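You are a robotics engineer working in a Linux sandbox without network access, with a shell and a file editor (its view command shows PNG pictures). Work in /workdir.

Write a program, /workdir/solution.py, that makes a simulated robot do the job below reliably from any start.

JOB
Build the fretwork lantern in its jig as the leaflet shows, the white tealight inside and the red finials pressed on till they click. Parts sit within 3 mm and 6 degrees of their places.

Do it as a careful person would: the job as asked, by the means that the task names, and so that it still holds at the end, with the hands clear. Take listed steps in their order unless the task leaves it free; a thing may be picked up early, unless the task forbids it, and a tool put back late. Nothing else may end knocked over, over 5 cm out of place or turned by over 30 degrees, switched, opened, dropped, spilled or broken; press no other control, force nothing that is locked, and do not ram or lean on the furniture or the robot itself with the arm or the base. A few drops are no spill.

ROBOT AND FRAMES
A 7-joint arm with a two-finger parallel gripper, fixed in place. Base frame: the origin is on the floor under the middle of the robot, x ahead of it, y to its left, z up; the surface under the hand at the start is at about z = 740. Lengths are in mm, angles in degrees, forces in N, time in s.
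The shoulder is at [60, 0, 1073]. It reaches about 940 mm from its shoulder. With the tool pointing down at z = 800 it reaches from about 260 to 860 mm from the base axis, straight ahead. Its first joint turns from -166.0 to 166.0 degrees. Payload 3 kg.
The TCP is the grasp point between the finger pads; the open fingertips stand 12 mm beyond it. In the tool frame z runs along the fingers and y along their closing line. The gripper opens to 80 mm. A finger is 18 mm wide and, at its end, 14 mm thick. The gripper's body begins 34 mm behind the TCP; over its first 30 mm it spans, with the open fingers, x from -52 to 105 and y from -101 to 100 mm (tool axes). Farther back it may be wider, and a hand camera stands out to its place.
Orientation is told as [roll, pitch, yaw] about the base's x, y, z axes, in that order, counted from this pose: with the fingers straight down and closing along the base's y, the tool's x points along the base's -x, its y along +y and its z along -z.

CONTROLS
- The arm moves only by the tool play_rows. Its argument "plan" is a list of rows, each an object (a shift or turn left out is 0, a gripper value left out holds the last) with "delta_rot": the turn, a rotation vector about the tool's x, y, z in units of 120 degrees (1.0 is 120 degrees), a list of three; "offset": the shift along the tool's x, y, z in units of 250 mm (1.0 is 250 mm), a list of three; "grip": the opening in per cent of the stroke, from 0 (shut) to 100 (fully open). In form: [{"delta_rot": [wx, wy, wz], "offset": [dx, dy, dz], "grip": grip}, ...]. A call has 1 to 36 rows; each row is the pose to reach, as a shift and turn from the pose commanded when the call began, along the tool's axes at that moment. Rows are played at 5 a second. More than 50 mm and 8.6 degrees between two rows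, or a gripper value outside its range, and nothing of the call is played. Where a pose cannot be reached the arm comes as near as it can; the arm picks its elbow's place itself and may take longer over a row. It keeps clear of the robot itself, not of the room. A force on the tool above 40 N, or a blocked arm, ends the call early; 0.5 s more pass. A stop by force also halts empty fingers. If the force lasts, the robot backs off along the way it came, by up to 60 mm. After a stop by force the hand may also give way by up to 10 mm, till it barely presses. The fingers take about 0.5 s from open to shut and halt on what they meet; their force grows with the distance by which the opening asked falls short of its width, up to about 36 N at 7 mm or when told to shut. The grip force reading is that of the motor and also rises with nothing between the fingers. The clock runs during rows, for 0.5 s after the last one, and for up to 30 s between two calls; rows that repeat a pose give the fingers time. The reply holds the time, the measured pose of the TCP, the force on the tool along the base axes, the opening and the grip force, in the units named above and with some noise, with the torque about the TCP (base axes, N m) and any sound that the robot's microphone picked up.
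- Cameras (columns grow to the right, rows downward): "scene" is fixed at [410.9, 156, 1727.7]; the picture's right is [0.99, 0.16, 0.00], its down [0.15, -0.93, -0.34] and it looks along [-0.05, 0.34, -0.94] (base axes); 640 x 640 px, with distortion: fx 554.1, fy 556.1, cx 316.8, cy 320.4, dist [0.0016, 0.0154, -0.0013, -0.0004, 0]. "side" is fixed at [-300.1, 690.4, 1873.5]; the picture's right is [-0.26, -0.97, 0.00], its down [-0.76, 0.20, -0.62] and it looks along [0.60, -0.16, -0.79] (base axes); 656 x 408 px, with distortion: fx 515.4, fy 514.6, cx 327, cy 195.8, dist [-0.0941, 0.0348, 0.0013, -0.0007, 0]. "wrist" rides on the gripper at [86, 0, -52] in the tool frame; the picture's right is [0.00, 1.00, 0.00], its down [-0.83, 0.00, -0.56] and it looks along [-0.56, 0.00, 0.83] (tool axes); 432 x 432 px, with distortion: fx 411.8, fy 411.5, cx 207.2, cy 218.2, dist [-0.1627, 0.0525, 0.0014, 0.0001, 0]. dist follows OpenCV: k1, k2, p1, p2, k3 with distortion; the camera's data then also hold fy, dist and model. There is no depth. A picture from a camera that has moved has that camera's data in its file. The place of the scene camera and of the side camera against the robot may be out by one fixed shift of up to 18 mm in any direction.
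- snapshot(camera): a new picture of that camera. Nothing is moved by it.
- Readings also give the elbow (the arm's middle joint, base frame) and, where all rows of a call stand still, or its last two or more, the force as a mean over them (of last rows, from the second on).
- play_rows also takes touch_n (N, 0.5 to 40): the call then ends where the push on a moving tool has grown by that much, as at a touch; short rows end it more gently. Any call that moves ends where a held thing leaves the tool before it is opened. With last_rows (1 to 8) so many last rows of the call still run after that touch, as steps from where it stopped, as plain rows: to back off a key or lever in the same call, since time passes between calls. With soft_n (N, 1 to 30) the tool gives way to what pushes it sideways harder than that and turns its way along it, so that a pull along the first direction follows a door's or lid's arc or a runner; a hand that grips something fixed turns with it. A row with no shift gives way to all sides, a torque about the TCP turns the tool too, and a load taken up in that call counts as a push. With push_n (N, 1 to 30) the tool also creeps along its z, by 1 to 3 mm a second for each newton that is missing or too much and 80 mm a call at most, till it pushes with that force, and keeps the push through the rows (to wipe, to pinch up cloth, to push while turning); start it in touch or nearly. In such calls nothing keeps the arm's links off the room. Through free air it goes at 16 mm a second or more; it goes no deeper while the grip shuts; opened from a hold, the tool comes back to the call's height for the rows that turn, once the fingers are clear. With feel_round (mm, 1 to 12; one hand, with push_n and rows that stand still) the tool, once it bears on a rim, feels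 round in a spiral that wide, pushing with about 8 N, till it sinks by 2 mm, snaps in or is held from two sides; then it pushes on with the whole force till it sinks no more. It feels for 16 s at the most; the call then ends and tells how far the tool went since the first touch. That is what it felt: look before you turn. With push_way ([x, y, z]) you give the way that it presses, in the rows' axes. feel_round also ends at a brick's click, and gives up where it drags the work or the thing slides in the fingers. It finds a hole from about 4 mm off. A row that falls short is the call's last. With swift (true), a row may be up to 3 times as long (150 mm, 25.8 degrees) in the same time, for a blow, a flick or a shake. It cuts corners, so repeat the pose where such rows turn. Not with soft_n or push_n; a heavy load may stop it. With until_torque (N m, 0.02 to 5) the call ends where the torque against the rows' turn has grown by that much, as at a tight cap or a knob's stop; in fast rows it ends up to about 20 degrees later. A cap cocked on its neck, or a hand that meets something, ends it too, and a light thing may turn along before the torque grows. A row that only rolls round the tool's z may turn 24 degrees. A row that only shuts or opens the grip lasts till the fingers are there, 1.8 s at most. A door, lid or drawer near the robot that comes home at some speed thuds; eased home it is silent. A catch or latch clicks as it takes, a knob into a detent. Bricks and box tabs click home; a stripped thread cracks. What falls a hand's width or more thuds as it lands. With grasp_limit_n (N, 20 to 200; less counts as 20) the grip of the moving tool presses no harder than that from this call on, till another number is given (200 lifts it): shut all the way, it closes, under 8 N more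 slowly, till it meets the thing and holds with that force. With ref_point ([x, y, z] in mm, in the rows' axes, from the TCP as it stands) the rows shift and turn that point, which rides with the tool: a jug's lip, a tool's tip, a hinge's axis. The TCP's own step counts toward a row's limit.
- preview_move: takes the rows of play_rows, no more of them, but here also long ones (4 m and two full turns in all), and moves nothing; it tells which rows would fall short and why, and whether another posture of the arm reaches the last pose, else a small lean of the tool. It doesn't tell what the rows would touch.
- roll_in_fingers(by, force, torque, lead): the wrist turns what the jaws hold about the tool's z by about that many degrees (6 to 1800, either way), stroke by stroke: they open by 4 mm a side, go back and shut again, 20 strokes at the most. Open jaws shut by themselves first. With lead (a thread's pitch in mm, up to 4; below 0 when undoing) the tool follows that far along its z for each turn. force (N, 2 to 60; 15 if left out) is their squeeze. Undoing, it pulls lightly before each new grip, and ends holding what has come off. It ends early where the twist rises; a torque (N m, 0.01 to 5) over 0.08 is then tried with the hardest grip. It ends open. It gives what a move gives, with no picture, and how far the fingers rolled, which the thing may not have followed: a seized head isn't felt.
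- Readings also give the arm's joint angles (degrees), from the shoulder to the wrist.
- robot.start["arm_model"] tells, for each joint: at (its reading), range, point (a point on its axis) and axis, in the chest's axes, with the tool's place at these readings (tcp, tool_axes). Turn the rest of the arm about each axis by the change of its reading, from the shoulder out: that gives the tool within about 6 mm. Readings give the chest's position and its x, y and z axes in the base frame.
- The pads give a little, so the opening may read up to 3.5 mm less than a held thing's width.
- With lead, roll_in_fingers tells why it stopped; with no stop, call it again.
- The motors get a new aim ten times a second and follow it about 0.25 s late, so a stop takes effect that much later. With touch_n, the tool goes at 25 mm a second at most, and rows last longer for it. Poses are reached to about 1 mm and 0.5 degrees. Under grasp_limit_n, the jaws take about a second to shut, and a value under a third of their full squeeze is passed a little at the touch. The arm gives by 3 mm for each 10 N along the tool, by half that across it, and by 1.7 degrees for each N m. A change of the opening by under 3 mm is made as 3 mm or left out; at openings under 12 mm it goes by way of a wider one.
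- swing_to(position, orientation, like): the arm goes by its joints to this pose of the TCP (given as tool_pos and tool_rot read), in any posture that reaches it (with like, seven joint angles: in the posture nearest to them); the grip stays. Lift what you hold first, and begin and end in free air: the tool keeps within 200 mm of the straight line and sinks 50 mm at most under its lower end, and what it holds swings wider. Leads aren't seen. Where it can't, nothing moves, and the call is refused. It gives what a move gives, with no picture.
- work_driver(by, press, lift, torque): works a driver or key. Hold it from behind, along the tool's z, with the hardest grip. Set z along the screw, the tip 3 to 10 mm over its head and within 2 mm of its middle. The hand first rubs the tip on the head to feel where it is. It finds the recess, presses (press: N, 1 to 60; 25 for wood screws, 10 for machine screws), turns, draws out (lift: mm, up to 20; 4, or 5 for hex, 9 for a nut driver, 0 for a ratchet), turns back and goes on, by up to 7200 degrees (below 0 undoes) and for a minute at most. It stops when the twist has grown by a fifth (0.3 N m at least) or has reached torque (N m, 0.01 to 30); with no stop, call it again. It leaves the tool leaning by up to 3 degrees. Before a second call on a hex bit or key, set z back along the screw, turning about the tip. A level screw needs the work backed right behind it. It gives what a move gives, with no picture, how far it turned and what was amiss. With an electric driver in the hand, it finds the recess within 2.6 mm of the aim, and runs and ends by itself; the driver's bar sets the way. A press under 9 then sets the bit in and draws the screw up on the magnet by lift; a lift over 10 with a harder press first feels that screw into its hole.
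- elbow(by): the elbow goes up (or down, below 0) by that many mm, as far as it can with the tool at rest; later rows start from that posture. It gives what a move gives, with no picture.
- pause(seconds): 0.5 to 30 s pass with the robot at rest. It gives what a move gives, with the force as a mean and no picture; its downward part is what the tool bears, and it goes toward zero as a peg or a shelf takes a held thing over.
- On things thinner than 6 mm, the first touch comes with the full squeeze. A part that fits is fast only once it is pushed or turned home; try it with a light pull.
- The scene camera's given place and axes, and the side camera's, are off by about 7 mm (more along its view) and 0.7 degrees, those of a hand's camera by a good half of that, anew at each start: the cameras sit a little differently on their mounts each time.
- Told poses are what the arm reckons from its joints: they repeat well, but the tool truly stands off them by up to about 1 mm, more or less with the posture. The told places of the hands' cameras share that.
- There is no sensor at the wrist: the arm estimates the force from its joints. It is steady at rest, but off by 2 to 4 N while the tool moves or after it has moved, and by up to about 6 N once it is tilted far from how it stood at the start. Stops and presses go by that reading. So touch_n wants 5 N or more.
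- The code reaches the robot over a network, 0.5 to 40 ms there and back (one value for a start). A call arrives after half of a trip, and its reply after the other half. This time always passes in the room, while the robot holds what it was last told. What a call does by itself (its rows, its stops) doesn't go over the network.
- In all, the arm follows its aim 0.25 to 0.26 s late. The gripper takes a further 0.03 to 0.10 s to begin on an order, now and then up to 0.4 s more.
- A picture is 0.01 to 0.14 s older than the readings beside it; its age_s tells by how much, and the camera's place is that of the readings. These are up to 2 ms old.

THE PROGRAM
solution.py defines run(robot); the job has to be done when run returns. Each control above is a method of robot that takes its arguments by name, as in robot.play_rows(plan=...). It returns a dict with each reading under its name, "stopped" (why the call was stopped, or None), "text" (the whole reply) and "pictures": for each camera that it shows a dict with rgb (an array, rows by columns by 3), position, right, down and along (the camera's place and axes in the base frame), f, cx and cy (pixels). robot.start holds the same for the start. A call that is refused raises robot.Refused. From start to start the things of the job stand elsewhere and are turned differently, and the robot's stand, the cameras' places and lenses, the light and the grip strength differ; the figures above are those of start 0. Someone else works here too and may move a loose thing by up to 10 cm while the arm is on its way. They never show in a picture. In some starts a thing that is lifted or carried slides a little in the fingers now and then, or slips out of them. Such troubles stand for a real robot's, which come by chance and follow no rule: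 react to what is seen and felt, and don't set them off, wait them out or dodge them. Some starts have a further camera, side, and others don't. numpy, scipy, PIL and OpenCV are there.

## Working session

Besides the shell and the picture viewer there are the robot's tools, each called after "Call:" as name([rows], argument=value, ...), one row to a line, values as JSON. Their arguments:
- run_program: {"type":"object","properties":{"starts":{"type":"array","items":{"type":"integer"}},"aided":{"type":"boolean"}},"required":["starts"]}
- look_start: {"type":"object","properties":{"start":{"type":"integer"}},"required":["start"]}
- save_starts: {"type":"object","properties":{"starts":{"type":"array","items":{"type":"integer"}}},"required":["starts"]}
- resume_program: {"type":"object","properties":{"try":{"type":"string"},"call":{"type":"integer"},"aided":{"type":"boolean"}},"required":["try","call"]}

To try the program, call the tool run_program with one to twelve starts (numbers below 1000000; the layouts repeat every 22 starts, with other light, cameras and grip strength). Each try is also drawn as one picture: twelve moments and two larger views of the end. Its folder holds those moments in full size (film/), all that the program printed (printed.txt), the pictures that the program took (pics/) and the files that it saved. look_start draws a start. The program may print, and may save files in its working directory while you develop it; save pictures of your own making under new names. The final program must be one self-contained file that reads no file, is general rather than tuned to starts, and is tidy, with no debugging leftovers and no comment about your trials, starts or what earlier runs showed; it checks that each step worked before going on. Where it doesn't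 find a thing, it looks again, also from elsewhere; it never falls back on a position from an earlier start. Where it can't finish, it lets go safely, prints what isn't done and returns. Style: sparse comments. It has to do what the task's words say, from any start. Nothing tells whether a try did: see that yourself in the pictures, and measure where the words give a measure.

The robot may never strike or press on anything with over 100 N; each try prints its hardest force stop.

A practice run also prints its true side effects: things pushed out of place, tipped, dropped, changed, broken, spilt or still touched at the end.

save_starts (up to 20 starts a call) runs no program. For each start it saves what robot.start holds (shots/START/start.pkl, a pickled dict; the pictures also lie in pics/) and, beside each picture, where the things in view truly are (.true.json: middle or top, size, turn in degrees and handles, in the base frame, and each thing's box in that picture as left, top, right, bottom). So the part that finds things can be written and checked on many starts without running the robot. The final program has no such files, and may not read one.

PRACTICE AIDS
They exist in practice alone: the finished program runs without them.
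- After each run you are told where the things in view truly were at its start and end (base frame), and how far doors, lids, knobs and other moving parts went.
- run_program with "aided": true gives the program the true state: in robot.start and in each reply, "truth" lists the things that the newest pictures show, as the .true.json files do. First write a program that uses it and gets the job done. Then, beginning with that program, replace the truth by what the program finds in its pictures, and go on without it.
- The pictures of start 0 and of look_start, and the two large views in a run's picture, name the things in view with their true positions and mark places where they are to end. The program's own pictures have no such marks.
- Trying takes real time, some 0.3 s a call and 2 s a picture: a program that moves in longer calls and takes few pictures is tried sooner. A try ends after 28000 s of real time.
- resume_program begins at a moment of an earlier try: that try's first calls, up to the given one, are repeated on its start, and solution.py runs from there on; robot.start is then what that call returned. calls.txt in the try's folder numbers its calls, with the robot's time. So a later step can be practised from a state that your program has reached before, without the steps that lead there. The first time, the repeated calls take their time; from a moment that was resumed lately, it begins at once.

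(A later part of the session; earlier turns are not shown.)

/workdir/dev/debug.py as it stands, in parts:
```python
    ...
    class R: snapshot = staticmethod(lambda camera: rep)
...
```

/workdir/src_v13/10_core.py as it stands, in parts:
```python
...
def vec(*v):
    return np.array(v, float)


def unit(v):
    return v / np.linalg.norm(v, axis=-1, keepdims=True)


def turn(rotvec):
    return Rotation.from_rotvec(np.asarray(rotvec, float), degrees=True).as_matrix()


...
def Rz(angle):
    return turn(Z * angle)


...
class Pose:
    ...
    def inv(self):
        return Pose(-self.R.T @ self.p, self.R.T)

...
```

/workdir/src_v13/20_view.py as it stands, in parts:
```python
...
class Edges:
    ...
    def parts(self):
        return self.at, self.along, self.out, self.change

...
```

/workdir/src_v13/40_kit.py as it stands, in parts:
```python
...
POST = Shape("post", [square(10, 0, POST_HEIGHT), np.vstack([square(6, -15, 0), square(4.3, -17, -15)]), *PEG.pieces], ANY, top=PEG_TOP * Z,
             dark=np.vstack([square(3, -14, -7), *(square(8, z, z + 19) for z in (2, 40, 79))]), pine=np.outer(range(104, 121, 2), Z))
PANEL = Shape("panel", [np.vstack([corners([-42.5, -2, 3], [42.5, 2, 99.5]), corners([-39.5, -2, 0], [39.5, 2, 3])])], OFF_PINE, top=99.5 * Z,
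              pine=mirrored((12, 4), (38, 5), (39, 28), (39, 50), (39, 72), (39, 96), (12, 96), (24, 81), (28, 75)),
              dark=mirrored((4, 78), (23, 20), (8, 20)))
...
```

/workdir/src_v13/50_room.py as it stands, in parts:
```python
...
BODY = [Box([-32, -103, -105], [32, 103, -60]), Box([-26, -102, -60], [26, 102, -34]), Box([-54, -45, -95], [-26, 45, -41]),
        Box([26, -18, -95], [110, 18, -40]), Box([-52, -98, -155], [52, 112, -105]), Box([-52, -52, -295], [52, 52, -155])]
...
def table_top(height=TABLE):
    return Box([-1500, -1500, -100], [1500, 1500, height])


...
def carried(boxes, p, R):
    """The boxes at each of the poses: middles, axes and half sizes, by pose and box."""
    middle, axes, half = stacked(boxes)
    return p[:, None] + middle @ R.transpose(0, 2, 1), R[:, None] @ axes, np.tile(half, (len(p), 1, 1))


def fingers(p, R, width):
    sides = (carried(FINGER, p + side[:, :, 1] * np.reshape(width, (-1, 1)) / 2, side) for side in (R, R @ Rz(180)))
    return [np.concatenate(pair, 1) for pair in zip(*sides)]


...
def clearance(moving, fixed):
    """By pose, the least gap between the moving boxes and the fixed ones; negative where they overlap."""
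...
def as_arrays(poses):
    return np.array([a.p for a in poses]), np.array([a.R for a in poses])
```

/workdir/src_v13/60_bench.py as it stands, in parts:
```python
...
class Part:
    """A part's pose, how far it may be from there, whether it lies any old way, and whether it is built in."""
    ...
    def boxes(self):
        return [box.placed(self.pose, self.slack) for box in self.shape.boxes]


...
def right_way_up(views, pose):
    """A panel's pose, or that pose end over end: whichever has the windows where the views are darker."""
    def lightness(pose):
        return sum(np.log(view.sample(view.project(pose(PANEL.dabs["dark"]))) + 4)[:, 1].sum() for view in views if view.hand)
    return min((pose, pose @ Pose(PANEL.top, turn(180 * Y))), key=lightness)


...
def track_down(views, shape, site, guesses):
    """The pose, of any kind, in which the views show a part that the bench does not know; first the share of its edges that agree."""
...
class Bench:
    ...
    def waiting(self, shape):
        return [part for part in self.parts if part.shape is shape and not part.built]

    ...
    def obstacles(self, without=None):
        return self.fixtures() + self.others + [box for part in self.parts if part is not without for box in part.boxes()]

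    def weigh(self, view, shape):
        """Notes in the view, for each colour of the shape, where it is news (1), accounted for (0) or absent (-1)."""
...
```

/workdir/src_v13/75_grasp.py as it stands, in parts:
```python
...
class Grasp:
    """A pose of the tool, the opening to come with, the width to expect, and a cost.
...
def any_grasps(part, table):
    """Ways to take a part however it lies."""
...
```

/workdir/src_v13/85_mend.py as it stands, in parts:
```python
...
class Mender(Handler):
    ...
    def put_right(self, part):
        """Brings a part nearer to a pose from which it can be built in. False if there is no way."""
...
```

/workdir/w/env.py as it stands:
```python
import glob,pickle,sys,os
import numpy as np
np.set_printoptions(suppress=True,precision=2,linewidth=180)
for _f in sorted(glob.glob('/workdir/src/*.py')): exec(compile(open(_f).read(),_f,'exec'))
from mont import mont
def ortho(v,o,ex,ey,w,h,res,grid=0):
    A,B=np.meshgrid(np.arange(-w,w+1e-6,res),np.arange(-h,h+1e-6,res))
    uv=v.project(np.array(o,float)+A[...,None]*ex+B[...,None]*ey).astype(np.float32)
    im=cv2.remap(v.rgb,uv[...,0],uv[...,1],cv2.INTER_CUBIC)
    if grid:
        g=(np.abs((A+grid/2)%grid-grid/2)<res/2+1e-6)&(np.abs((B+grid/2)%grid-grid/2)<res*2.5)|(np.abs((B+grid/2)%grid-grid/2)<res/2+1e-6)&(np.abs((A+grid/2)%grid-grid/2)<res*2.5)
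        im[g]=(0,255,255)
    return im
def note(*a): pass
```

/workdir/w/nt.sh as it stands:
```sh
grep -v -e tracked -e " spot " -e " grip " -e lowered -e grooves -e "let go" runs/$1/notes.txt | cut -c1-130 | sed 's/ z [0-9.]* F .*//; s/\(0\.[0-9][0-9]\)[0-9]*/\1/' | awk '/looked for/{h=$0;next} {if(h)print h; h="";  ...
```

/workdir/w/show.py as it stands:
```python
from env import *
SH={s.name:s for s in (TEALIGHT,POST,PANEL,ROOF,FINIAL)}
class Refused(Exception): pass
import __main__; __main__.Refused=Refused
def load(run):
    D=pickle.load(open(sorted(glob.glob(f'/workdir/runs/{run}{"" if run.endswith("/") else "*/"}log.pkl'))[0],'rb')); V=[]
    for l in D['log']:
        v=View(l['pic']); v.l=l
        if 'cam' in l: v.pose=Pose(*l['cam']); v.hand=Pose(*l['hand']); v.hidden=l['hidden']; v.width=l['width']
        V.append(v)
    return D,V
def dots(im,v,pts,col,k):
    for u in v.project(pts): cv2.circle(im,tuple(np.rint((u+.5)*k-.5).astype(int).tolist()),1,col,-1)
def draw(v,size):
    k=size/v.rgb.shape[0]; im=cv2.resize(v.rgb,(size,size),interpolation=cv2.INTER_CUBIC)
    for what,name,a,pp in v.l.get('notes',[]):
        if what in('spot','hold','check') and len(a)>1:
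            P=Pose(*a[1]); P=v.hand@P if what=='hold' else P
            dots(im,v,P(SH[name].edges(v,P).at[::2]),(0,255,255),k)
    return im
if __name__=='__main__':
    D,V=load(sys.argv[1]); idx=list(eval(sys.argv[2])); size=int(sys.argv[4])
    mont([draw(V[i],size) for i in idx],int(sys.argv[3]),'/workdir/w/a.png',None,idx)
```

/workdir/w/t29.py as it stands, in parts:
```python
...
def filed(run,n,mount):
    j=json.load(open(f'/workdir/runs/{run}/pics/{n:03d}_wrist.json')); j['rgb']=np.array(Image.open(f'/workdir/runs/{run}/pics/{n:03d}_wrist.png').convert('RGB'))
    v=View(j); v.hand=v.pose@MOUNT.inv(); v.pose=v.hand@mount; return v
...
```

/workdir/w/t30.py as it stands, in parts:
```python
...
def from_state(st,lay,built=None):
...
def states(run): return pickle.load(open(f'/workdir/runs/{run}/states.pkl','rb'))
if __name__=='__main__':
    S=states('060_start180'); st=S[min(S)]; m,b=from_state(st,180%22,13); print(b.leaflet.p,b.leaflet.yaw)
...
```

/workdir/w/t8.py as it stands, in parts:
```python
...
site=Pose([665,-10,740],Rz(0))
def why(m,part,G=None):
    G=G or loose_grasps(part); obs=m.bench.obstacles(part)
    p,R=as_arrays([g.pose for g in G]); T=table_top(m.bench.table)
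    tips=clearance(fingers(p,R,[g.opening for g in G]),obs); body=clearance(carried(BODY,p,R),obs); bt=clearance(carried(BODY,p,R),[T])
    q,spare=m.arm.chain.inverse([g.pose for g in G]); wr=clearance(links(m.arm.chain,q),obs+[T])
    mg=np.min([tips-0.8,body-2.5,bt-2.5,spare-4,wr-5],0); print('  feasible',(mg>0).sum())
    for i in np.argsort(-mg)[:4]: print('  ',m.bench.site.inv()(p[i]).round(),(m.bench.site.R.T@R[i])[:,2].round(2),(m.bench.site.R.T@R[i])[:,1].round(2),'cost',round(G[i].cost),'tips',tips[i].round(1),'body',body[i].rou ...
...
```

```bash
cd /workdir && cat > w/t31.py <<'E'
from t30 import *
S=states('060_start179'); st=S[min(S)]
def panel179():
    m,b=from_state(st,179%22,8); p=b.waiting(PANEL)[0]; b.parts.remove(p)
    f='/workdir/w/cache/p179.pkl'
    if not os.path.exists(f):
        V=[filed('059_start179',n,Pose(*st['mount'])) for n in (308,311,314,318,321,324,327)]
        for v in V: b.weigh(v,PANEL)
        share,pose=track_down(V,PANEL,b.site,[]); pose=right_way_up(V,pose); print(share); pickle.dump((pose.p,pose.R),open(f,'wb'))
    pose=Pose(*pickle.load(open(f,'rb'))); print(b.site.inv()(pose(PANEL.middle)),b.site.R.T@pose.R[:,2],b.site.R.T@pose.R[:,1])
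    p=Part(PANEL,pose,1.0,True); b.parts.append(p); return m,b,p
if __name__=='__main__':
    m,b,p=panel179(); print(b.leaflet.p,b.leaflet.yaw); why(m,p,any_grasps(p,b.table)); EV.clear(); print(m.put_right(p),EV)
    m,b=from_state(S[237],179%22); p=[p for p in b.parts if p.astray][0]; print(b.site.inv()(p.pose([[0,0,-17],[0,0,122]])))
    why(m,p,any_grasps(p,b.table)); EV.clear(); print(m.put_right(p),EV)
    b.parts=[q for q in b.parts if q.shape is not PANEL]; why(m,p,any_grasps(p,b.table)); EV.clear(); print(m.put_right(p),EV)
E
timeout 560 python3 w/t31.py; python3 w/show.py 060_start179/ "[21,24,25,27]" 4 330
```

```text
0.7684931506849315
[ 3.56 68.07 60.49] [ 0.01 -0.18  0.98] [ 0.05 -0.98 -0.18]
[169.81  31.92   0.  ] 5.034783902771972
  feasible 0
   [ -4.  59. 107.] [-0.01  0.18 -0.98] [-0.05  0.98  0.18] cost 5 tips 22.5 body 0.3 40.0 spare 61.0 wr 40.0
   [ -4.  59. 107.] [-0.01  0.18 -0.98] [-0.05  0.98  0.18] cost 8 tips 22.5 body 0.3 40.0 spare 61.0 wr 40.0
   [ -4.  59. 107.] [-0.01  0.18 -0.98] [ 0.05 -0.98 -0.18] cost 5 tips 22.5 body -0.1 40.0 spare 26.0 wr 40.0
   [ -4.  59. 107.] [-0.01  0.18 -0.98] [ 0.05 -0.98 -0.18] cost 8 tips 22.5 body -0.1 40.0 spare 26.0 wr 40.0
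False ['[8pa(4,68) NO]']
[[ 96.42 186.54  29.77]
 [177.73 296.71   5.8 ]]
  feasible 0
   [161. 274.  18.] [-0.42 -0.57 -0.71] [-0.8   0.59  0.01] cost 9 tips 1.3 body 2.4 8.2 spare -1.0 wr 40.0
   [161. 274.  18.] [-0.42 -0.57 -0.71] [-0.8   0.59  0.01] cost 12 tips 1.3 body 2.4 8.2 spare -1.0 wr 40.0
   [156. 267.  19.] [-0.42 -0.57 -0.71] [-0.8   0.59  0.01] cost 9 tips -7.5 body -6.4 9.8 spare -1.0 wr 40.0
   [156. 267.  19.] [-0.42 -0.57 -0.71] [-0.8   0.59  0.01] cost 12 tips -7.5 body -6.4 9.8 spare -1.0 wr 40.0
False ['[4po(136,240) NO]']
  feasible 0
   [112. 208.  32.] [ 0.33  0.45 -0.83] [-0.8   0.59  0.01] cost 11 tips 2.3 body -0.3 4.2 spare 40.0 wr 30.0
   [112. 208.  32.] [ 0.33  0.45 -0.83] [-0.8   0.59  0.01] cost 8 tips 1.2 body -0.3 4.2 spare 40.0 wr 30.0
   [161. 274.  18.] [-0.42 -0.57 -0.71] [-0.8   0.59  0.01] cost 9 tips 1.3 body 4.6 8.2 spare -1.0 wr 40.0
   [161. 274.  18.] [-0.42 -0.57 -0.71] [-0.8   0.59  0.01] cost 12 tips 1.3 body 4.6 8.2 spare -1.0 wr 40.0
False ['[4po(136,240) NO]']
```

View /workdir/w/a.png

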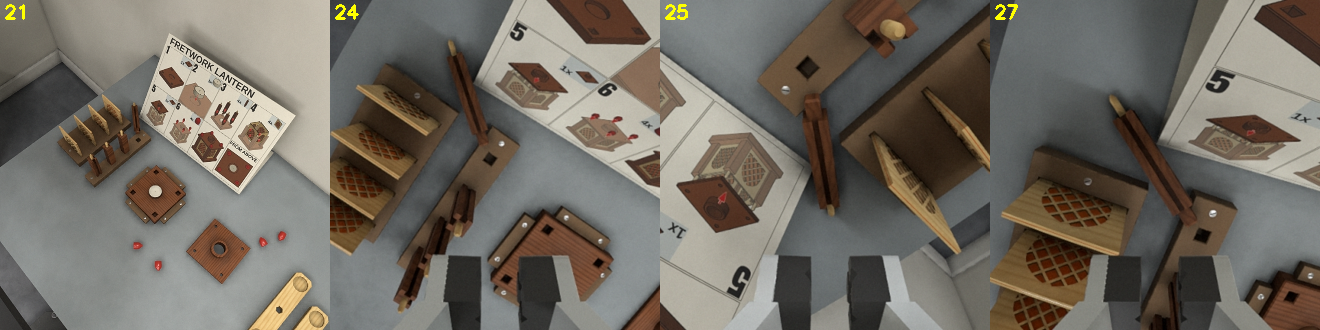

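```bash
cd /workdir && cat > w/t32.py <<'E'
from t31 import *
def dense(part,table,N=40000):
    rng=np.random.default_rng(0); G=[]
    for _ in range(N):
        if part.shape is POST:
            z=rng.uniform(-12,100); point=z*Z; across=Rz(90*rng.integers(4))@X; w=20 if z>0 else 12
            across=turn(rng.uniform(-12,12)*np.cross(across,Z))@across
        else:
            point=vec(rng.uniform(-40,40),0,rng.uniform(5,97)); across=Y*rng.choice([-1,1]); w=4
        across=part.pose.R@across
        if abs(across[2])>0.87: continue
        down=unit(across[2]*across-Z); R=np.c_[np.cross(across,down),across,down]@turn(rng.uniform(-60,60)*Y); rise=rng.uniform(0,10)
        g=Grasp(Pose(part.pose(point)-rise*down,R),w,3,rise); g.pt=point; G.append(g)
    p,R=as_arrays([g.pose for g in G])
    free=np.minimum(clearance(carried(BODY,p,R),part.boxes())-2,clearance(fingers(p,R,[g.opening for g in G]),[table_top(table)]))
    return [g for g,f in zip(G,free) if f>0.8]
def why2(m,p,G):
    obs=m.bench.obstacles(p); pp,R=as_arrays([g.pose for g in G]); T=table_top(m.bench.table)
    k=np.flatnonzero((clearance(fingers(pp,R,[g.opening for g in G]),obs)>-2)&(clearance(carried(BODY,pp,R),obs+[T])>-4)); print(len(G),len(k))
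    if len(k): why(m,p,[G[i] for i in k])
if __name__=='__main__':
    m,b,p=panel179(); why2(m,p,dense(p,b.table,10000))
    m,b=from_state(S[237],179%22); p=[p for p in b.parts if p.astray][0]
    G=dense(p,b.table); why2(m,p,G)
    b.parts=[q for q in b.parts if not(q.shape is PANEL and b.site.inv()(q.middle)[0]>60)]; why2(m,p,G)
E
timeout 560 python3 w/t32.py
```

```text
[ 3.56 68.07 60.49] [ 0.01 -0.18  0.98] [ 0.05 -0.98 -0.18]
2127 68
  feasible 2
   [  0.  59. 112.] [-0.03  0.18 -0.98] [-0.05  0.98  0.18] cost 6 tips 24.6 body 5.1 40.0 spare 63.0 wr 40.0
   [-11.  58. 112.] [ 0.08  0.18 -0.98] [ 0.05 -0.98 -0.18] cost 8 tips 14.6 body 2.8 40.0 spare 25.0 wr 40.0
   [-21.  57. 114.] [-0.2   0.17 -0.97] [-0.05  0.98  0.18] cost 10 tips 5.3 body 2.3 40.0 spare 66.0 wr 40.0
   [-13.  58. 112.] [-0.06  0.18 -0.98] [ 0.05 -0.98 -0.18] cost 9 tips 14.5 body 2.0 40.0 spare 27.0 wr 40.0
11902 67
  feasible 0
   [103. 194.  38.] [ 0.22  0.45 -0.87] [ 0.88 -0.48 -0.03] cost 10 tips 0.3 body 3.1 40.0 spare 20.0 wr 32.0
   [103. 195.  37.] [ 0.25  0.5  -0.83] [-0.88  0.48  0.03] cost 10 tips -0.2 body 1.1 8.6 spare 42.0 wr 28.0
   [101. 192.  38.] [ 0.15  0.36 -0.92] [-0.89  0.45  0.03] cost 10 tips 0.8 body 0.6 32.0 spare 44.0 wr 30.0
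   [102. 194.  36.] [ 0.24  0.45 -0.86] [-0.86  0.51  0.02] cost 8 tips -1.3 body 1.3 13.3 spare 43.0 wr 27.0
11902 85
  feasible 0
   [103. 194.  38.] [ 0.22  0.45 -0.87] [ 0.88 -0.48 -0.03] cost 10 tips 0.3 body 3.1 40.0 spare 20.0 wr 32.0
   [103. 195.  37.] [ 0.25  0.5  -0.83] [-0.88  0.48  0.03] cost 10 tips -0.2 body 1.1 8.6 spare 42.0 wr 28.0
   [101. 192.  38.] [ 0.15  0.36 -0.92] [-0.89  0.45  0.03] cost 10 tips 0.8 body 0.6 32.0 spare 44.0 wr 30.0
   [102. 194.  36.] [ 0.24  0.45 -0.86] [-0.86  0.51  0.02] cost 8 tips -1.3 body 1.3 13.3 spare 43.0 wr 27.0
```

```bash
cd /workdir && for r in 057_start11 056_start0 056_start3 057_start0 057_start8 057_start13 057_start16; do echo "== $r"; awk '/DROP/{f=1} f' runs/$r/notes.txt | grep -e "lowered panel" -e "spot panel" -e "grip panel" -e MISHAP -e "check panel" | cut -c1-150 | sed 's/ z [0-9.]* F .*//; s/ F 3.*rot/ rot/; s/ q .*//' | head -${N:-11}; done
```

```text
== 057_start11
 381.8 #74 MISHAP  dropped (dev)
 439.9 #84 spot panel 0.98 moved [-0.04 -0.35  0.29] 0.1 site [55.52 78.43 40.  ] 
 445.8 #84 grip panel 3.7 F 28.8 [1.1 0.7 1.4] err [-0.13 -0.08 -0.66 -0.02 -0.15 -0.04] rot [-3. 22. 93.]
 458.0 #87 lowered panel [ 0.24 -0.05 -0.21]
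 464.6 #89 spot panel 0.93 moved [ 0.11 -1.93 -0.  ] 0.3 site [ 84.1  288.07   4.  ] 
 470.9 #89 grip panel 3.7 F 29.5 [-2.  -1.2  0.4] err [-0.4   0.   -0.26  0.25 -0.06  0.06] rot [-0. -8. 90.]
 483.4 #92 lowered panel [ 0.42 -0.79 96.58]
 488.5 #92 lowered panel [-0.38 -0.79 96.09]
 493.6 #92 lowered panel [ 1.53 -0.29 96.18]
 498.0 #92 lowered panel [-0.98  0.21 95.99]
 502.2 #92 lowered panel [ 0.62 -0.18 95.99]
== 056_start0
 399.3 #70 MISHAP  dropped (dev)
 468.9 #80 spot panel 0.70 moved [0.17 0.34 0.  ] 0.1 site [-47.73   0.04  22.  ] 
 477.2 #80 grip panel 3.5 rot [ -0.   0. 135.]
 489.5 #83 lowered panel [-0.02 -0.59 -0.28]
 503.2 #85 spot panel 0.66 moved [0.54 0.15 0.  ] 0.2 site [48.41 -0.34 22.  ] 
 509.4 #85 grip panel 3.5 rot [  0.   0. 135.]
 522.4 #88 lowered panel [-0.67  0.18 -0.01]
 535.2 #90 spot panel 0.65 moved [0.73 0.5  0.  ] 0.7 site [  0.8  -48.24  22.  ] 
 540.6 #90 grip panel 3.5 rot [-0.  0. 44.]
 554.6 #93 lowered panel [-0.39 -0.16  0.32]
1727.1 #256 spot panel 0.94 moved [-0.18 -0.85  0.  ] 0.0 site [ 27.27 289.52   4.  ] 
== 056_start3
 305.7 #59 MISHAP  dropped (dev)
 588.2 #93 spot panel 0.95 moved [ 0.09 -1.1   0.34] 0.0 site [-122.32  172.13    1.06] 
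 594.8 #93 grip panel 3.3 rot [-0. -0. 90.]
 606.5 #96 lowered panel [ 0.89 -0.09 17.27]
 611.1 #96 lowered panel [ 0.19  0.31 17.77]
 616.4 #96 lowered panel [ 0.69 -0.89 18.58]
 625.1 #96 lowered panel [ 0.07 -0.69  0.98]
 630.7 #98 spot panel 0.93 moved [ 0.11 -1.07  0.  ] 0.0 site [ 28.11 288.93   4.  ] 
 637.7 #98 grip panel 3.3 rot [ 0.  0. 90.]
 653.4 #101 lowered panel [ 0.07 -0.42 -0.22]
 655.8 #103 check panel 0.66 [0.59 0.37 0.07]
== 057_start0
 465.4 #82 MISHAP  dropped (dev)
 533.8 #92 spot panel 0.67 moved [ 1.47 -1.48  0.  ] 0.2 site [-48.07  -2.17  22.  ] 
 540.6 #92 grip panel 3.5 rot [ -0.  -0. 135.]
 551.5 #95 lowered panel [-0.18  0.75 17.23]
 558.2 #95 lowered panel [ 0.12 -0.35 16.43]
 563.4 #95 lowered panel [ 0.28 -1.02 17.73]
 571.2 #95 lowered panel [ 0.03 -0.11 -0.07]
 585.2 #97 spot panel 0.63 moved [0.22 0.21 0.  ] 0.6 site [48.24 -0.07 22.  ] 
 591.3 #97 grip panel 3.5 rot [ -0.   0. 134.]
 603.3 #100 lowered panel [-0.16  0.12 -0.75]
 616.3 #102 spot panel 0.67 moved [-0.17  0.3   0.  ] 0.2 site [  0.04 -47.74  22.  ] 
== 057_start8
 253.1 #50 MISHAP  dropped (dev)
 389.0 #69 spot panel 0.95 moved [-0.27  0.83 -0.  ] 0.3 site [ 27.73 290.83   4.  ] 
 396.4 #69 grip panel 3.5 F 23.1 [-1.2  0.6 -0.7] err [-0.15  0.32  0.    0.15 -0.39 -0.15] rot [-0. -0. 90.]
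 412.6 #72 lowered panel [-0.11 -0.36 -0.08]
 415.1 #74 check panel 0.60 [ 0.22 -0.35 -0.55]
 425.2 #75 spot panel 0.69 moved [-3.13  0.93  0.  ] 0.1 site [-31.13 290.93   4.  ] 
 431.2 #75 grip panel 3.7 F 23.3 [ 2.6  0.3 -0.5] err [ 0.24 -0.2  -0.66  0.46 -0.08  0.05] rot [-0. -0. 90.]
 448.0 #78 lowered panel [-0.71  0.65  0.3 ]
 450.3 #80 check panel 0.66 [-0.59 -0.33  0.75]
 744.9 #113 spot panel 0.96 moved [-0.48  0.29 -0.  ] 0.0 site [-84.48 290.29   4.  ] 
 750.2 #113 grip panel 3.5 F 23.0 [-1.   0.7 -1.2] err [ 0.16 -0.38 -0.49  0.25 -0.28 -0.04] rot [-0. -0. 90.]
== 057_start13
 378.4 #71 MISHAP  dropped (dev)
 882.6 #129 spot panel 0.95 moved [ 0.2  -1.01  0.1 ] 0.1 site [-112.31  302.41   42.93] 
 889.1 #129 grip panel 3.6 F 26.8 [-2.1  0.7  1.5] err [-0.05 -0.13  0.1  -0.15 -0.26  0.15] rot [  0. -34.  90.]
 904.0 #132 lowered panel [0.25 0.18 0.74]
 913.9 #134 spot panel 0.96 moved [-0.01  1.13  0.  ] 0.0 site [-84.01 291.13   4.  ] 
 919.3 #134 grip panel 3.6 F 27.0 [-1.1  1.2  1.3] err [-0.13  0.53 -0.17  0.06 -0.4   0.21] rot [-0. -0. 90.]
 934.7 #137 lowered panel [ 0.13  0.02 -0.1 ]
 937.2 #139 check panel 0.67 [-1.58  0.33  1.02]
== 057_start16
 364.2 #71 MISHAP  dropped (dev)
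 920.2 #137 spot panel 0.96 moved [-0.07 -0.32 -0.2 ] 0.1 site [-122.3   216.11   42.97] 
 925.9 #137 grip panel 3.6 rot [-0. -0. 90.]
 940.6 #140 spot panel 0.84 moved [-0.53 -0.06  0.27] 0.7 site [-210.53  209.94   42.77] 
 947.3 #140 grip panel 3.6 rot [  0. -34.  90.]
 965.2 #143 lowered panel [-0.54 -0.36 -0.23]
 974.4 #145 spot panel 0.96 moved [-0.2  -0.27  0.  ] 0.1 site [-84.2  289.73   4.  ] 
 979.9 #145 grip panel 3.6 rot [-0. -0. 90.]
 997.9 #148 lowered panel [ 0.46 -0.53  0.24]
1000.6 #150 check panel 0.68 [-0.14  0.45 -0.07]
```

```bash
cd /workdir; ls; wc -l src/*; cat mk; ls w | tr '\n' ' '; ls dev
```

```text
dev
final_v1.py
final_v2.py
final_v3.py
final_v4.py
final_v5.py
final_v6.py
final_v7.py
final_v8.py
mk
pics
runs
shots
solution.py
src
src_v1
src_v10
src_v11
src_v12
src_v13
src_v2
src_v3
src_v4
src_v5
src_v6
src_v7
src_v8
src_v9
start0
w
  142 src/10_core.py
  250 src/20_view.py
   93 src/30_arm.py
  125 src/40_kit.py
   62 src/50_room.py
  203 src/60_bench.py
  143 src/70_hand.py
  114 src/75_grasp.py
  232 src/80_take.py
  224 src/85_mend.py
  163 src/90_job.py
 1751 total
#!/bin/bash
cd /workdir
if [ "$1" = final ]; then cat src/*.py | grep -v '^ *note(' > solution.py; else cat src/*.py dev/debug.py "$@" > solution.py; fi
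python3 -m pyflakes solution.py 2>/dev/null | head; python3 -c "import ast;ast.parse(open('solution.py').read())"; wc -l solution.py
a.png all.txt b.png ba.py ba2.py cache cam.py conf.py d1.npy d1.txt d2.txt dry.py durs.py ed.py env.py far.py fing.py geo.py geo2.py h3.py h4.py hard.py hold.py hold2.py hold3.py hunt.py hunt2.py kin.py lay.py lint.py log.pkl m.png m0.png m1.png m2.png m3.png marg.py mc.py mc0.txt mc1.txt mc2.txt meas.py mkres.py mont.py nt.sh ov.py pm.py rep.py show.py sites.py slides.py slips.py strays.py sub.py sum.sh t.py t1.py t10.py t11.py t12.py t13.py t14.py t15.py t16.py t17.py t18.py t19.py t2.py t20.py t21.py t22.py t23.py t24.py t25.py t26.py t27.py t28.py t29.py t3.py t30.py t31.py t32.py t4.py t5.py t6.py t7.py t8.py t9.py white.py why.py debug.py
drop.py
e1.py
e2.py
e3.py
e4.py
e5.py
e6.py
e7.py
e8.py
e9.py
f1.py
f2.py
lib0.py
lim.py
p1.py
p2.py
p3.py
p4.py
p5.py
r160.py
r160b.py
res.py
resume.py
s160.py
same.py
state.py
t1.py
t2.py
t3.py
t4.py
t5.py
```

```bash
cd /workdir; cat src/80_take.py
```

```text
# ---------------------------------------------------------------- taking and placing

HOVER, EMPTY = 35.0, 1.0


class Handler(Mover):
    """Takes parts up, puts them into their places, and makes sure of each."""

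    def __init__(self, robot):
        super().__init__(robot)
        self.busy, self.grasp, self.gripped, self.source = None, None, None, None
        self.tried = []

    def spot(self, part, view):
        """Takes the part's pose afresh from a close view."""
        shape, spot = part.shape, Pose(part.middle).at_height(self.bench.table)
        kinds, reach, spread, least = [[part.pose]], 12, ON_TABLE, 0.55
        if part.astray:
            view.block(self.bench.obstacles(part))
            reach, spread, least = 2, (1, 1, 1, 0.5, 0.5, 0.5), 0.25
        elif shape is FINIAL:
            kinds = [resting(FINIAL, spot), [spot @ Pose(R=Rz(yaw)) @ ON_SHOULDER for yaw in range(0, 360, 15)]]
        elif shape is TEALIGHT:
            spread = (*ON_TABLE[:5], 0.01)
        elif shape is ROOF or part.pose.R[2, 2] < 0.9:
            kinds = [[part.pose.turned(spot, yaw) for yaw in (-3, 0, 3)]]
        else:
            reach, spread, least = 3, (*ON_TABLE[:5], 3), 0.3
        share, pose = best(locate(view, shape, guesses, Pose(part.middle), reach, spread) for guesses in kinds)
        note("spot", part, share, pose)
        if share < least:
            raise Mishap(f"the {shape.name} is not where it was")
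        part.pose, part.slack = pose, 0.5

    def staleness(self, poses):
        """A cost for each time that about the same pose has been tried."""
        p, R = as_arrays(poses)
        return sum(15 * ((np.linalg.norm(p - old.p, axis=1) < 10) & ((R * old.R).sum((1, 2)) > 2.9)) for old in self.tried)

    def rank(self, options, obstacles, count=10):
        """The easiest few of the grasps that can be made, each with its cost and posture."""
        options, ranked = sorted(options, key=lambda grasp: grasp.cost), []
        for i in range(0, len(options), 200):
            batch = options[i:i + 200]
            if len(ranked) == count and ranked[-1][0] < batch[0].cost + 5:
                break
            poses = [grasp.pose for grasp in batch]
            q, cost = self.judge(poses, [grasp.opening for grasp in batch], obstacles)
            cost += [grasp.cost for grasp in batch] + 0.01 * np.abs(q - self.arm.q).sum(1) + self.staleness(poses)
            cost[clearance(fingers(*as_arrays(poses), [grasp.width for grasp in batch]), obstacles) < 0.5] = np.inf
            ranked = sorted(ranked + [item for item in zip(cost, batch, q) if np.isfinite(item[0])], key=lambda item: item[0])[:count]
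        return ranked

    def choose(self, part, options, goals):
        """The easiest grasp that also serves for one of the goals. Gives it with its posture, the goal, and that posture."""
        obstacles, moves = self.bench.obstacles(part), [goal @ part.pose.inv() for goal in goals]
        options = [grasp for grasp in options if any(move.R[2] @ grasp.pose.R[:, 2] < -0.35 for move in moves)]
        for count in (10, 150):
            pairs = [(*item, move) for item in self.rank(options, obstacles, count) for move in moves]
            if not pairs:
                return None
            cost, grasp, q, move = zip(*pairs)
            q_goal, total = self.judge([by @ way.centred + way.drop * Z for way, by in zip(grasp, move)], [way.width + 10 for way in grasp], obstacles)
            total += cost + 0.015 * np.abs(q_goal - q).sum(1)
            i = total.argmin()
            if np.isfinite(total[i]):
                return grasp[i], q[i], move[i] @ part.pose, q_goal[i]

    def pick(self, part, ways, goals):
        """Takes the part up. Gives the goal that suits the grasp and its posture, or None if there is no way."""
        arm, looked = self.arm, False
        for _ in range(5):
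            plan = self.choose(part, ways(part), goals)
            if not plan:
                return None
            grasp, q, goal, q_goal = plan
            above, self.busy = grasp.pose + grasp.up * (140 if part.shape is ROOF else 65), part
            if looked and np.all(np.less(arm.pose.gap(above), (20, 20))):
                break
            self.travel(above, q)
            arm.grip(max(grasp.opening, 44) if part.shape is FINIAL else grasp.opening)
            self.spot(part, arm.look())
            looked = True
        else:
            raise Mishap(f"the {part.shape.name} does not stay put")
        arm.move(above, grip=grasp.opening, rest=1)
        self.tried.append(grasp.pose)
        if not arm.move(grasp.pose, step=5, touch_n=7):
            raise Mishap(f"the fingers met something beside the {part.shape.name}")
        arm.settle(grasp.pose)
        self.hold = grasp.centred.inv() @ part.pose + grasp.pose.inv()(arm.pose.p) * vec(-1, 0, -1)
        for limit in {TEALIGHT: [GENTLE], POST: [GENTLE, FIRM]}.get(part.shape, [FIRM]):
            width = arm.grip(0, limit)
        note("grip", part, width, grasp)
        if arm.stopped or not -(7 if part.shape is FINIAL else 3.5) < width - grasp.width < 3:
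            raise Mishap(f"the {part.shape.name} is not between the fingers")
        self.tried.pop()
        self.held, self.grasp, self.gripped, self.source = part, grasp, width, arm.q
        note("look", part)
        arm.move(grasp.pose + 40 * Z, step=15)
        note("look", part)
        self.feel_hold()
        return goal, q_goal

    def feel_hold(self):
        if self.arm.width < 0.5 * self.gripped:
            raise Mishap(f"the {self.held.shape.name} slipped in the fingers")

    def check_hold(self):
        """Makes sure that the part is still held, and allows for a slide where a picture can show it."""
        shape = self.held.shape
        self.feel_hold()
        if shape in (TEALIGHT, FINIAL):
            view = self.arm.look()
            view.hidden[:] = 0
            slide, tipped = slip(view, shape, self.hold)
            if tipped:
                raise Mishap(f"the {shape.name} sits askew in the fingers")
            self.hold += slide * Z
            note("hold", self.held, slide, self.hold)

    def lower(self, goal, depth, tip):
        """Feels the held part down into the tool's goal, which it enters by the depth. Gives how far short it stops."""
        arm, entry = self.arm, goal + (depth + 3) * Z
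        if arm.move(entry, step=5, touch_n=7):
            arm.settle(entry, tip)
            steps = ((max(depth - 7, 4), 2), (4, 5), (-1.5, 2))
            all(arm.move(goal + height * Z, step=step, touch_n=7) for height, step in (steps if depth > 13 else steps[2:]))
        note("lowered", self.held, arm.pose.p - goal.p)
        return arm.pose.p[2] - goal.p[2]

    def insert(self, goal, depth, foot):
        """Puts the held part into its place, trying round it if need be. Gives how far short of it the tool stops."""
        arm, depth, early = self.arm, depth - self.grasp.drop, 0
        fingers_way, ahead = arm.pose.R[:, 2], unit(np.cross(arm.pose.R[:, 1], Z))
        for yaw, aside in ((0, 0), (0, 0), (0, 1.8), (180, 1.8), (90, 1.8), (270, 1.8)):
            self.check_hold()
            aim = goal @ self.hold.inv() + self.grasp.drop * Z + aside * Rz(yaw) @ ahead
            aim += early * (fingers_way / fingers_way[2] - Z)
            arm.move(aim.at_height(arm.aim.p[2]))
            short = self.lower(aim, depth, self.hold([0, 0, foot]))
            self.feel_hold()
            if short < min(depth - 3.3, 16):
                return short
            if self.held.shape not in (TEALIGHT, FINIAL):
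                # A touch above where the place begins tells how far the part has slid.
                early = max(early, short - depth)
            arm.move(aim + (max(depth, short) + 15) * Z, step=15)
        raise Mishap(f"the {self.held.shape.name} does not go in")

    def release(self, play=5):
        arm, self.held = self.arm, None
        if arm.width > EMPTY:
            arm.grip(min(arm.width + 2 * play, 80))
        arm.move(arm.pose + 65 * Z, step=20)

    def set_down(self, place, like, height):
        """Takes the held part over the place, feels it down from that height, and lets go."""
        part, aim = self.held, place @ self.hold.inv()
        aim += max(0.3, 1.2 - clearance(fingers(*as_arrays([aim]), self.arm.width + 6), [table_top(self.bench.table)])[0]) * Z
        self.travel(aim + height * Z, like)
        self.arm.settle(aim + height * Z)
        all(self.arm.move(aim + above * Z, step=step, touch_n=7) for above, step in ((8, 4), (0, 1.5)))
        if self.arm.width < EMPTY:
            raise Mishap(f"the {part.shape.name} slipped out of the fingers")
        self.release(3)
        part.pose, part.slack, part.built = place, 1.0 if part.shape in (POST, PANEL) else 3.0, False

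    def let_go(self):
        """Frees the hand; what it still holds goes back where it came from."""
        note("let go", self.held)
        if self.held:
            self.arm.move(self.arm.aim, rest=6)
        if self.held and self.arm.width > EMPTY:
            self.set_down(self.held.pose, self.source, 65)
        else:
            self.release()

    def press(self, part, forces):
        """Presses the part home with the shut fingertips. Gives how far it then stands proud."""
        arm, seated = self.arm, part.pose(part.shape.top) + 12 * Z
        arm.grip(0)
        if not self.go_to_best([Pose(seated + 18 * Z, tool(self.bench.site.yaw + yaw)) for yaw in range(0, 360, 45)], 0, 0):
            raise Trouble(f"the {part.shape.name} cannot be pressed")
        above = arm.aim
        for force in forces:
            arm.move(above + -36 * Z, step=1, touch_n=force)
            proud, clicked = arm.pose.p[2] - seated[2], arm.reply.get("heard")
            note("press", part, clicked, arm.pose.p - seated)
            arm.move(above)
            if proud < (2.5 if clicked or part.shape is not FINIAL else 1):
                break
        arm.move(above + 47 * Z)
        return proud

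    def in_place(self, part):
        """Whether the hand's camera sees the part where it belongs."""
        shape = PEG if part.shape is POST else part.shape
        share, pose = locate(self.arm.look(), shape, [part.pose], Pose(part.pose(shape.middle)), 1, (1, 1, 3, 0.01, 0.01, 0.01))
        note("check", part, share, pose, pose.p - part.pose.p)
        return share > 0.35 and np.linalg.norm((pose.p - part.pose.p)[:2]) < 3

    def put_in(self, part, ways, goals, depth):
        """Takes the part to one of the goals, which it enters by the depth. Gives how far short it stopped; None if there is no way."""
        plan = self.pick(part, ways, goals)
        if not plan:
            return None
        goal, q = plan
        self.travel(goal @ self.hold.inv() + (depth + HOVER) * Z, q)
        note("look", part)
        short = self.insert(goal, depth, -depth if part.shape is POST else 0)
        note("look", part)
        if self.grasp.drop:
            self.arm.move(self.arm.pose + 1.8 * Z)
        self.release()
        part.pose, part.built = goal, False
        return short

    def build_in(self, part, goals, depth):
        """Puts the part in, presses it home and checks it. False if there is no way to take it."""
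        short = self.put_in(part, grasps, goals, depth)
        if short is None:
            return False
        if part.shape is FINIAL or short > 2.5:
            short = self.press(part, (19, 26, 33) if part.shape is FINIAL else (8, 14))
        part.built, part.astray = abs(short) <= 2.5, abs(short) > 2.5
        if part.astray or not self.in_place(part):
            raise Mishap(f"the {part.shape.name} does not sit in its place")
        self.busy = None
        return True
```

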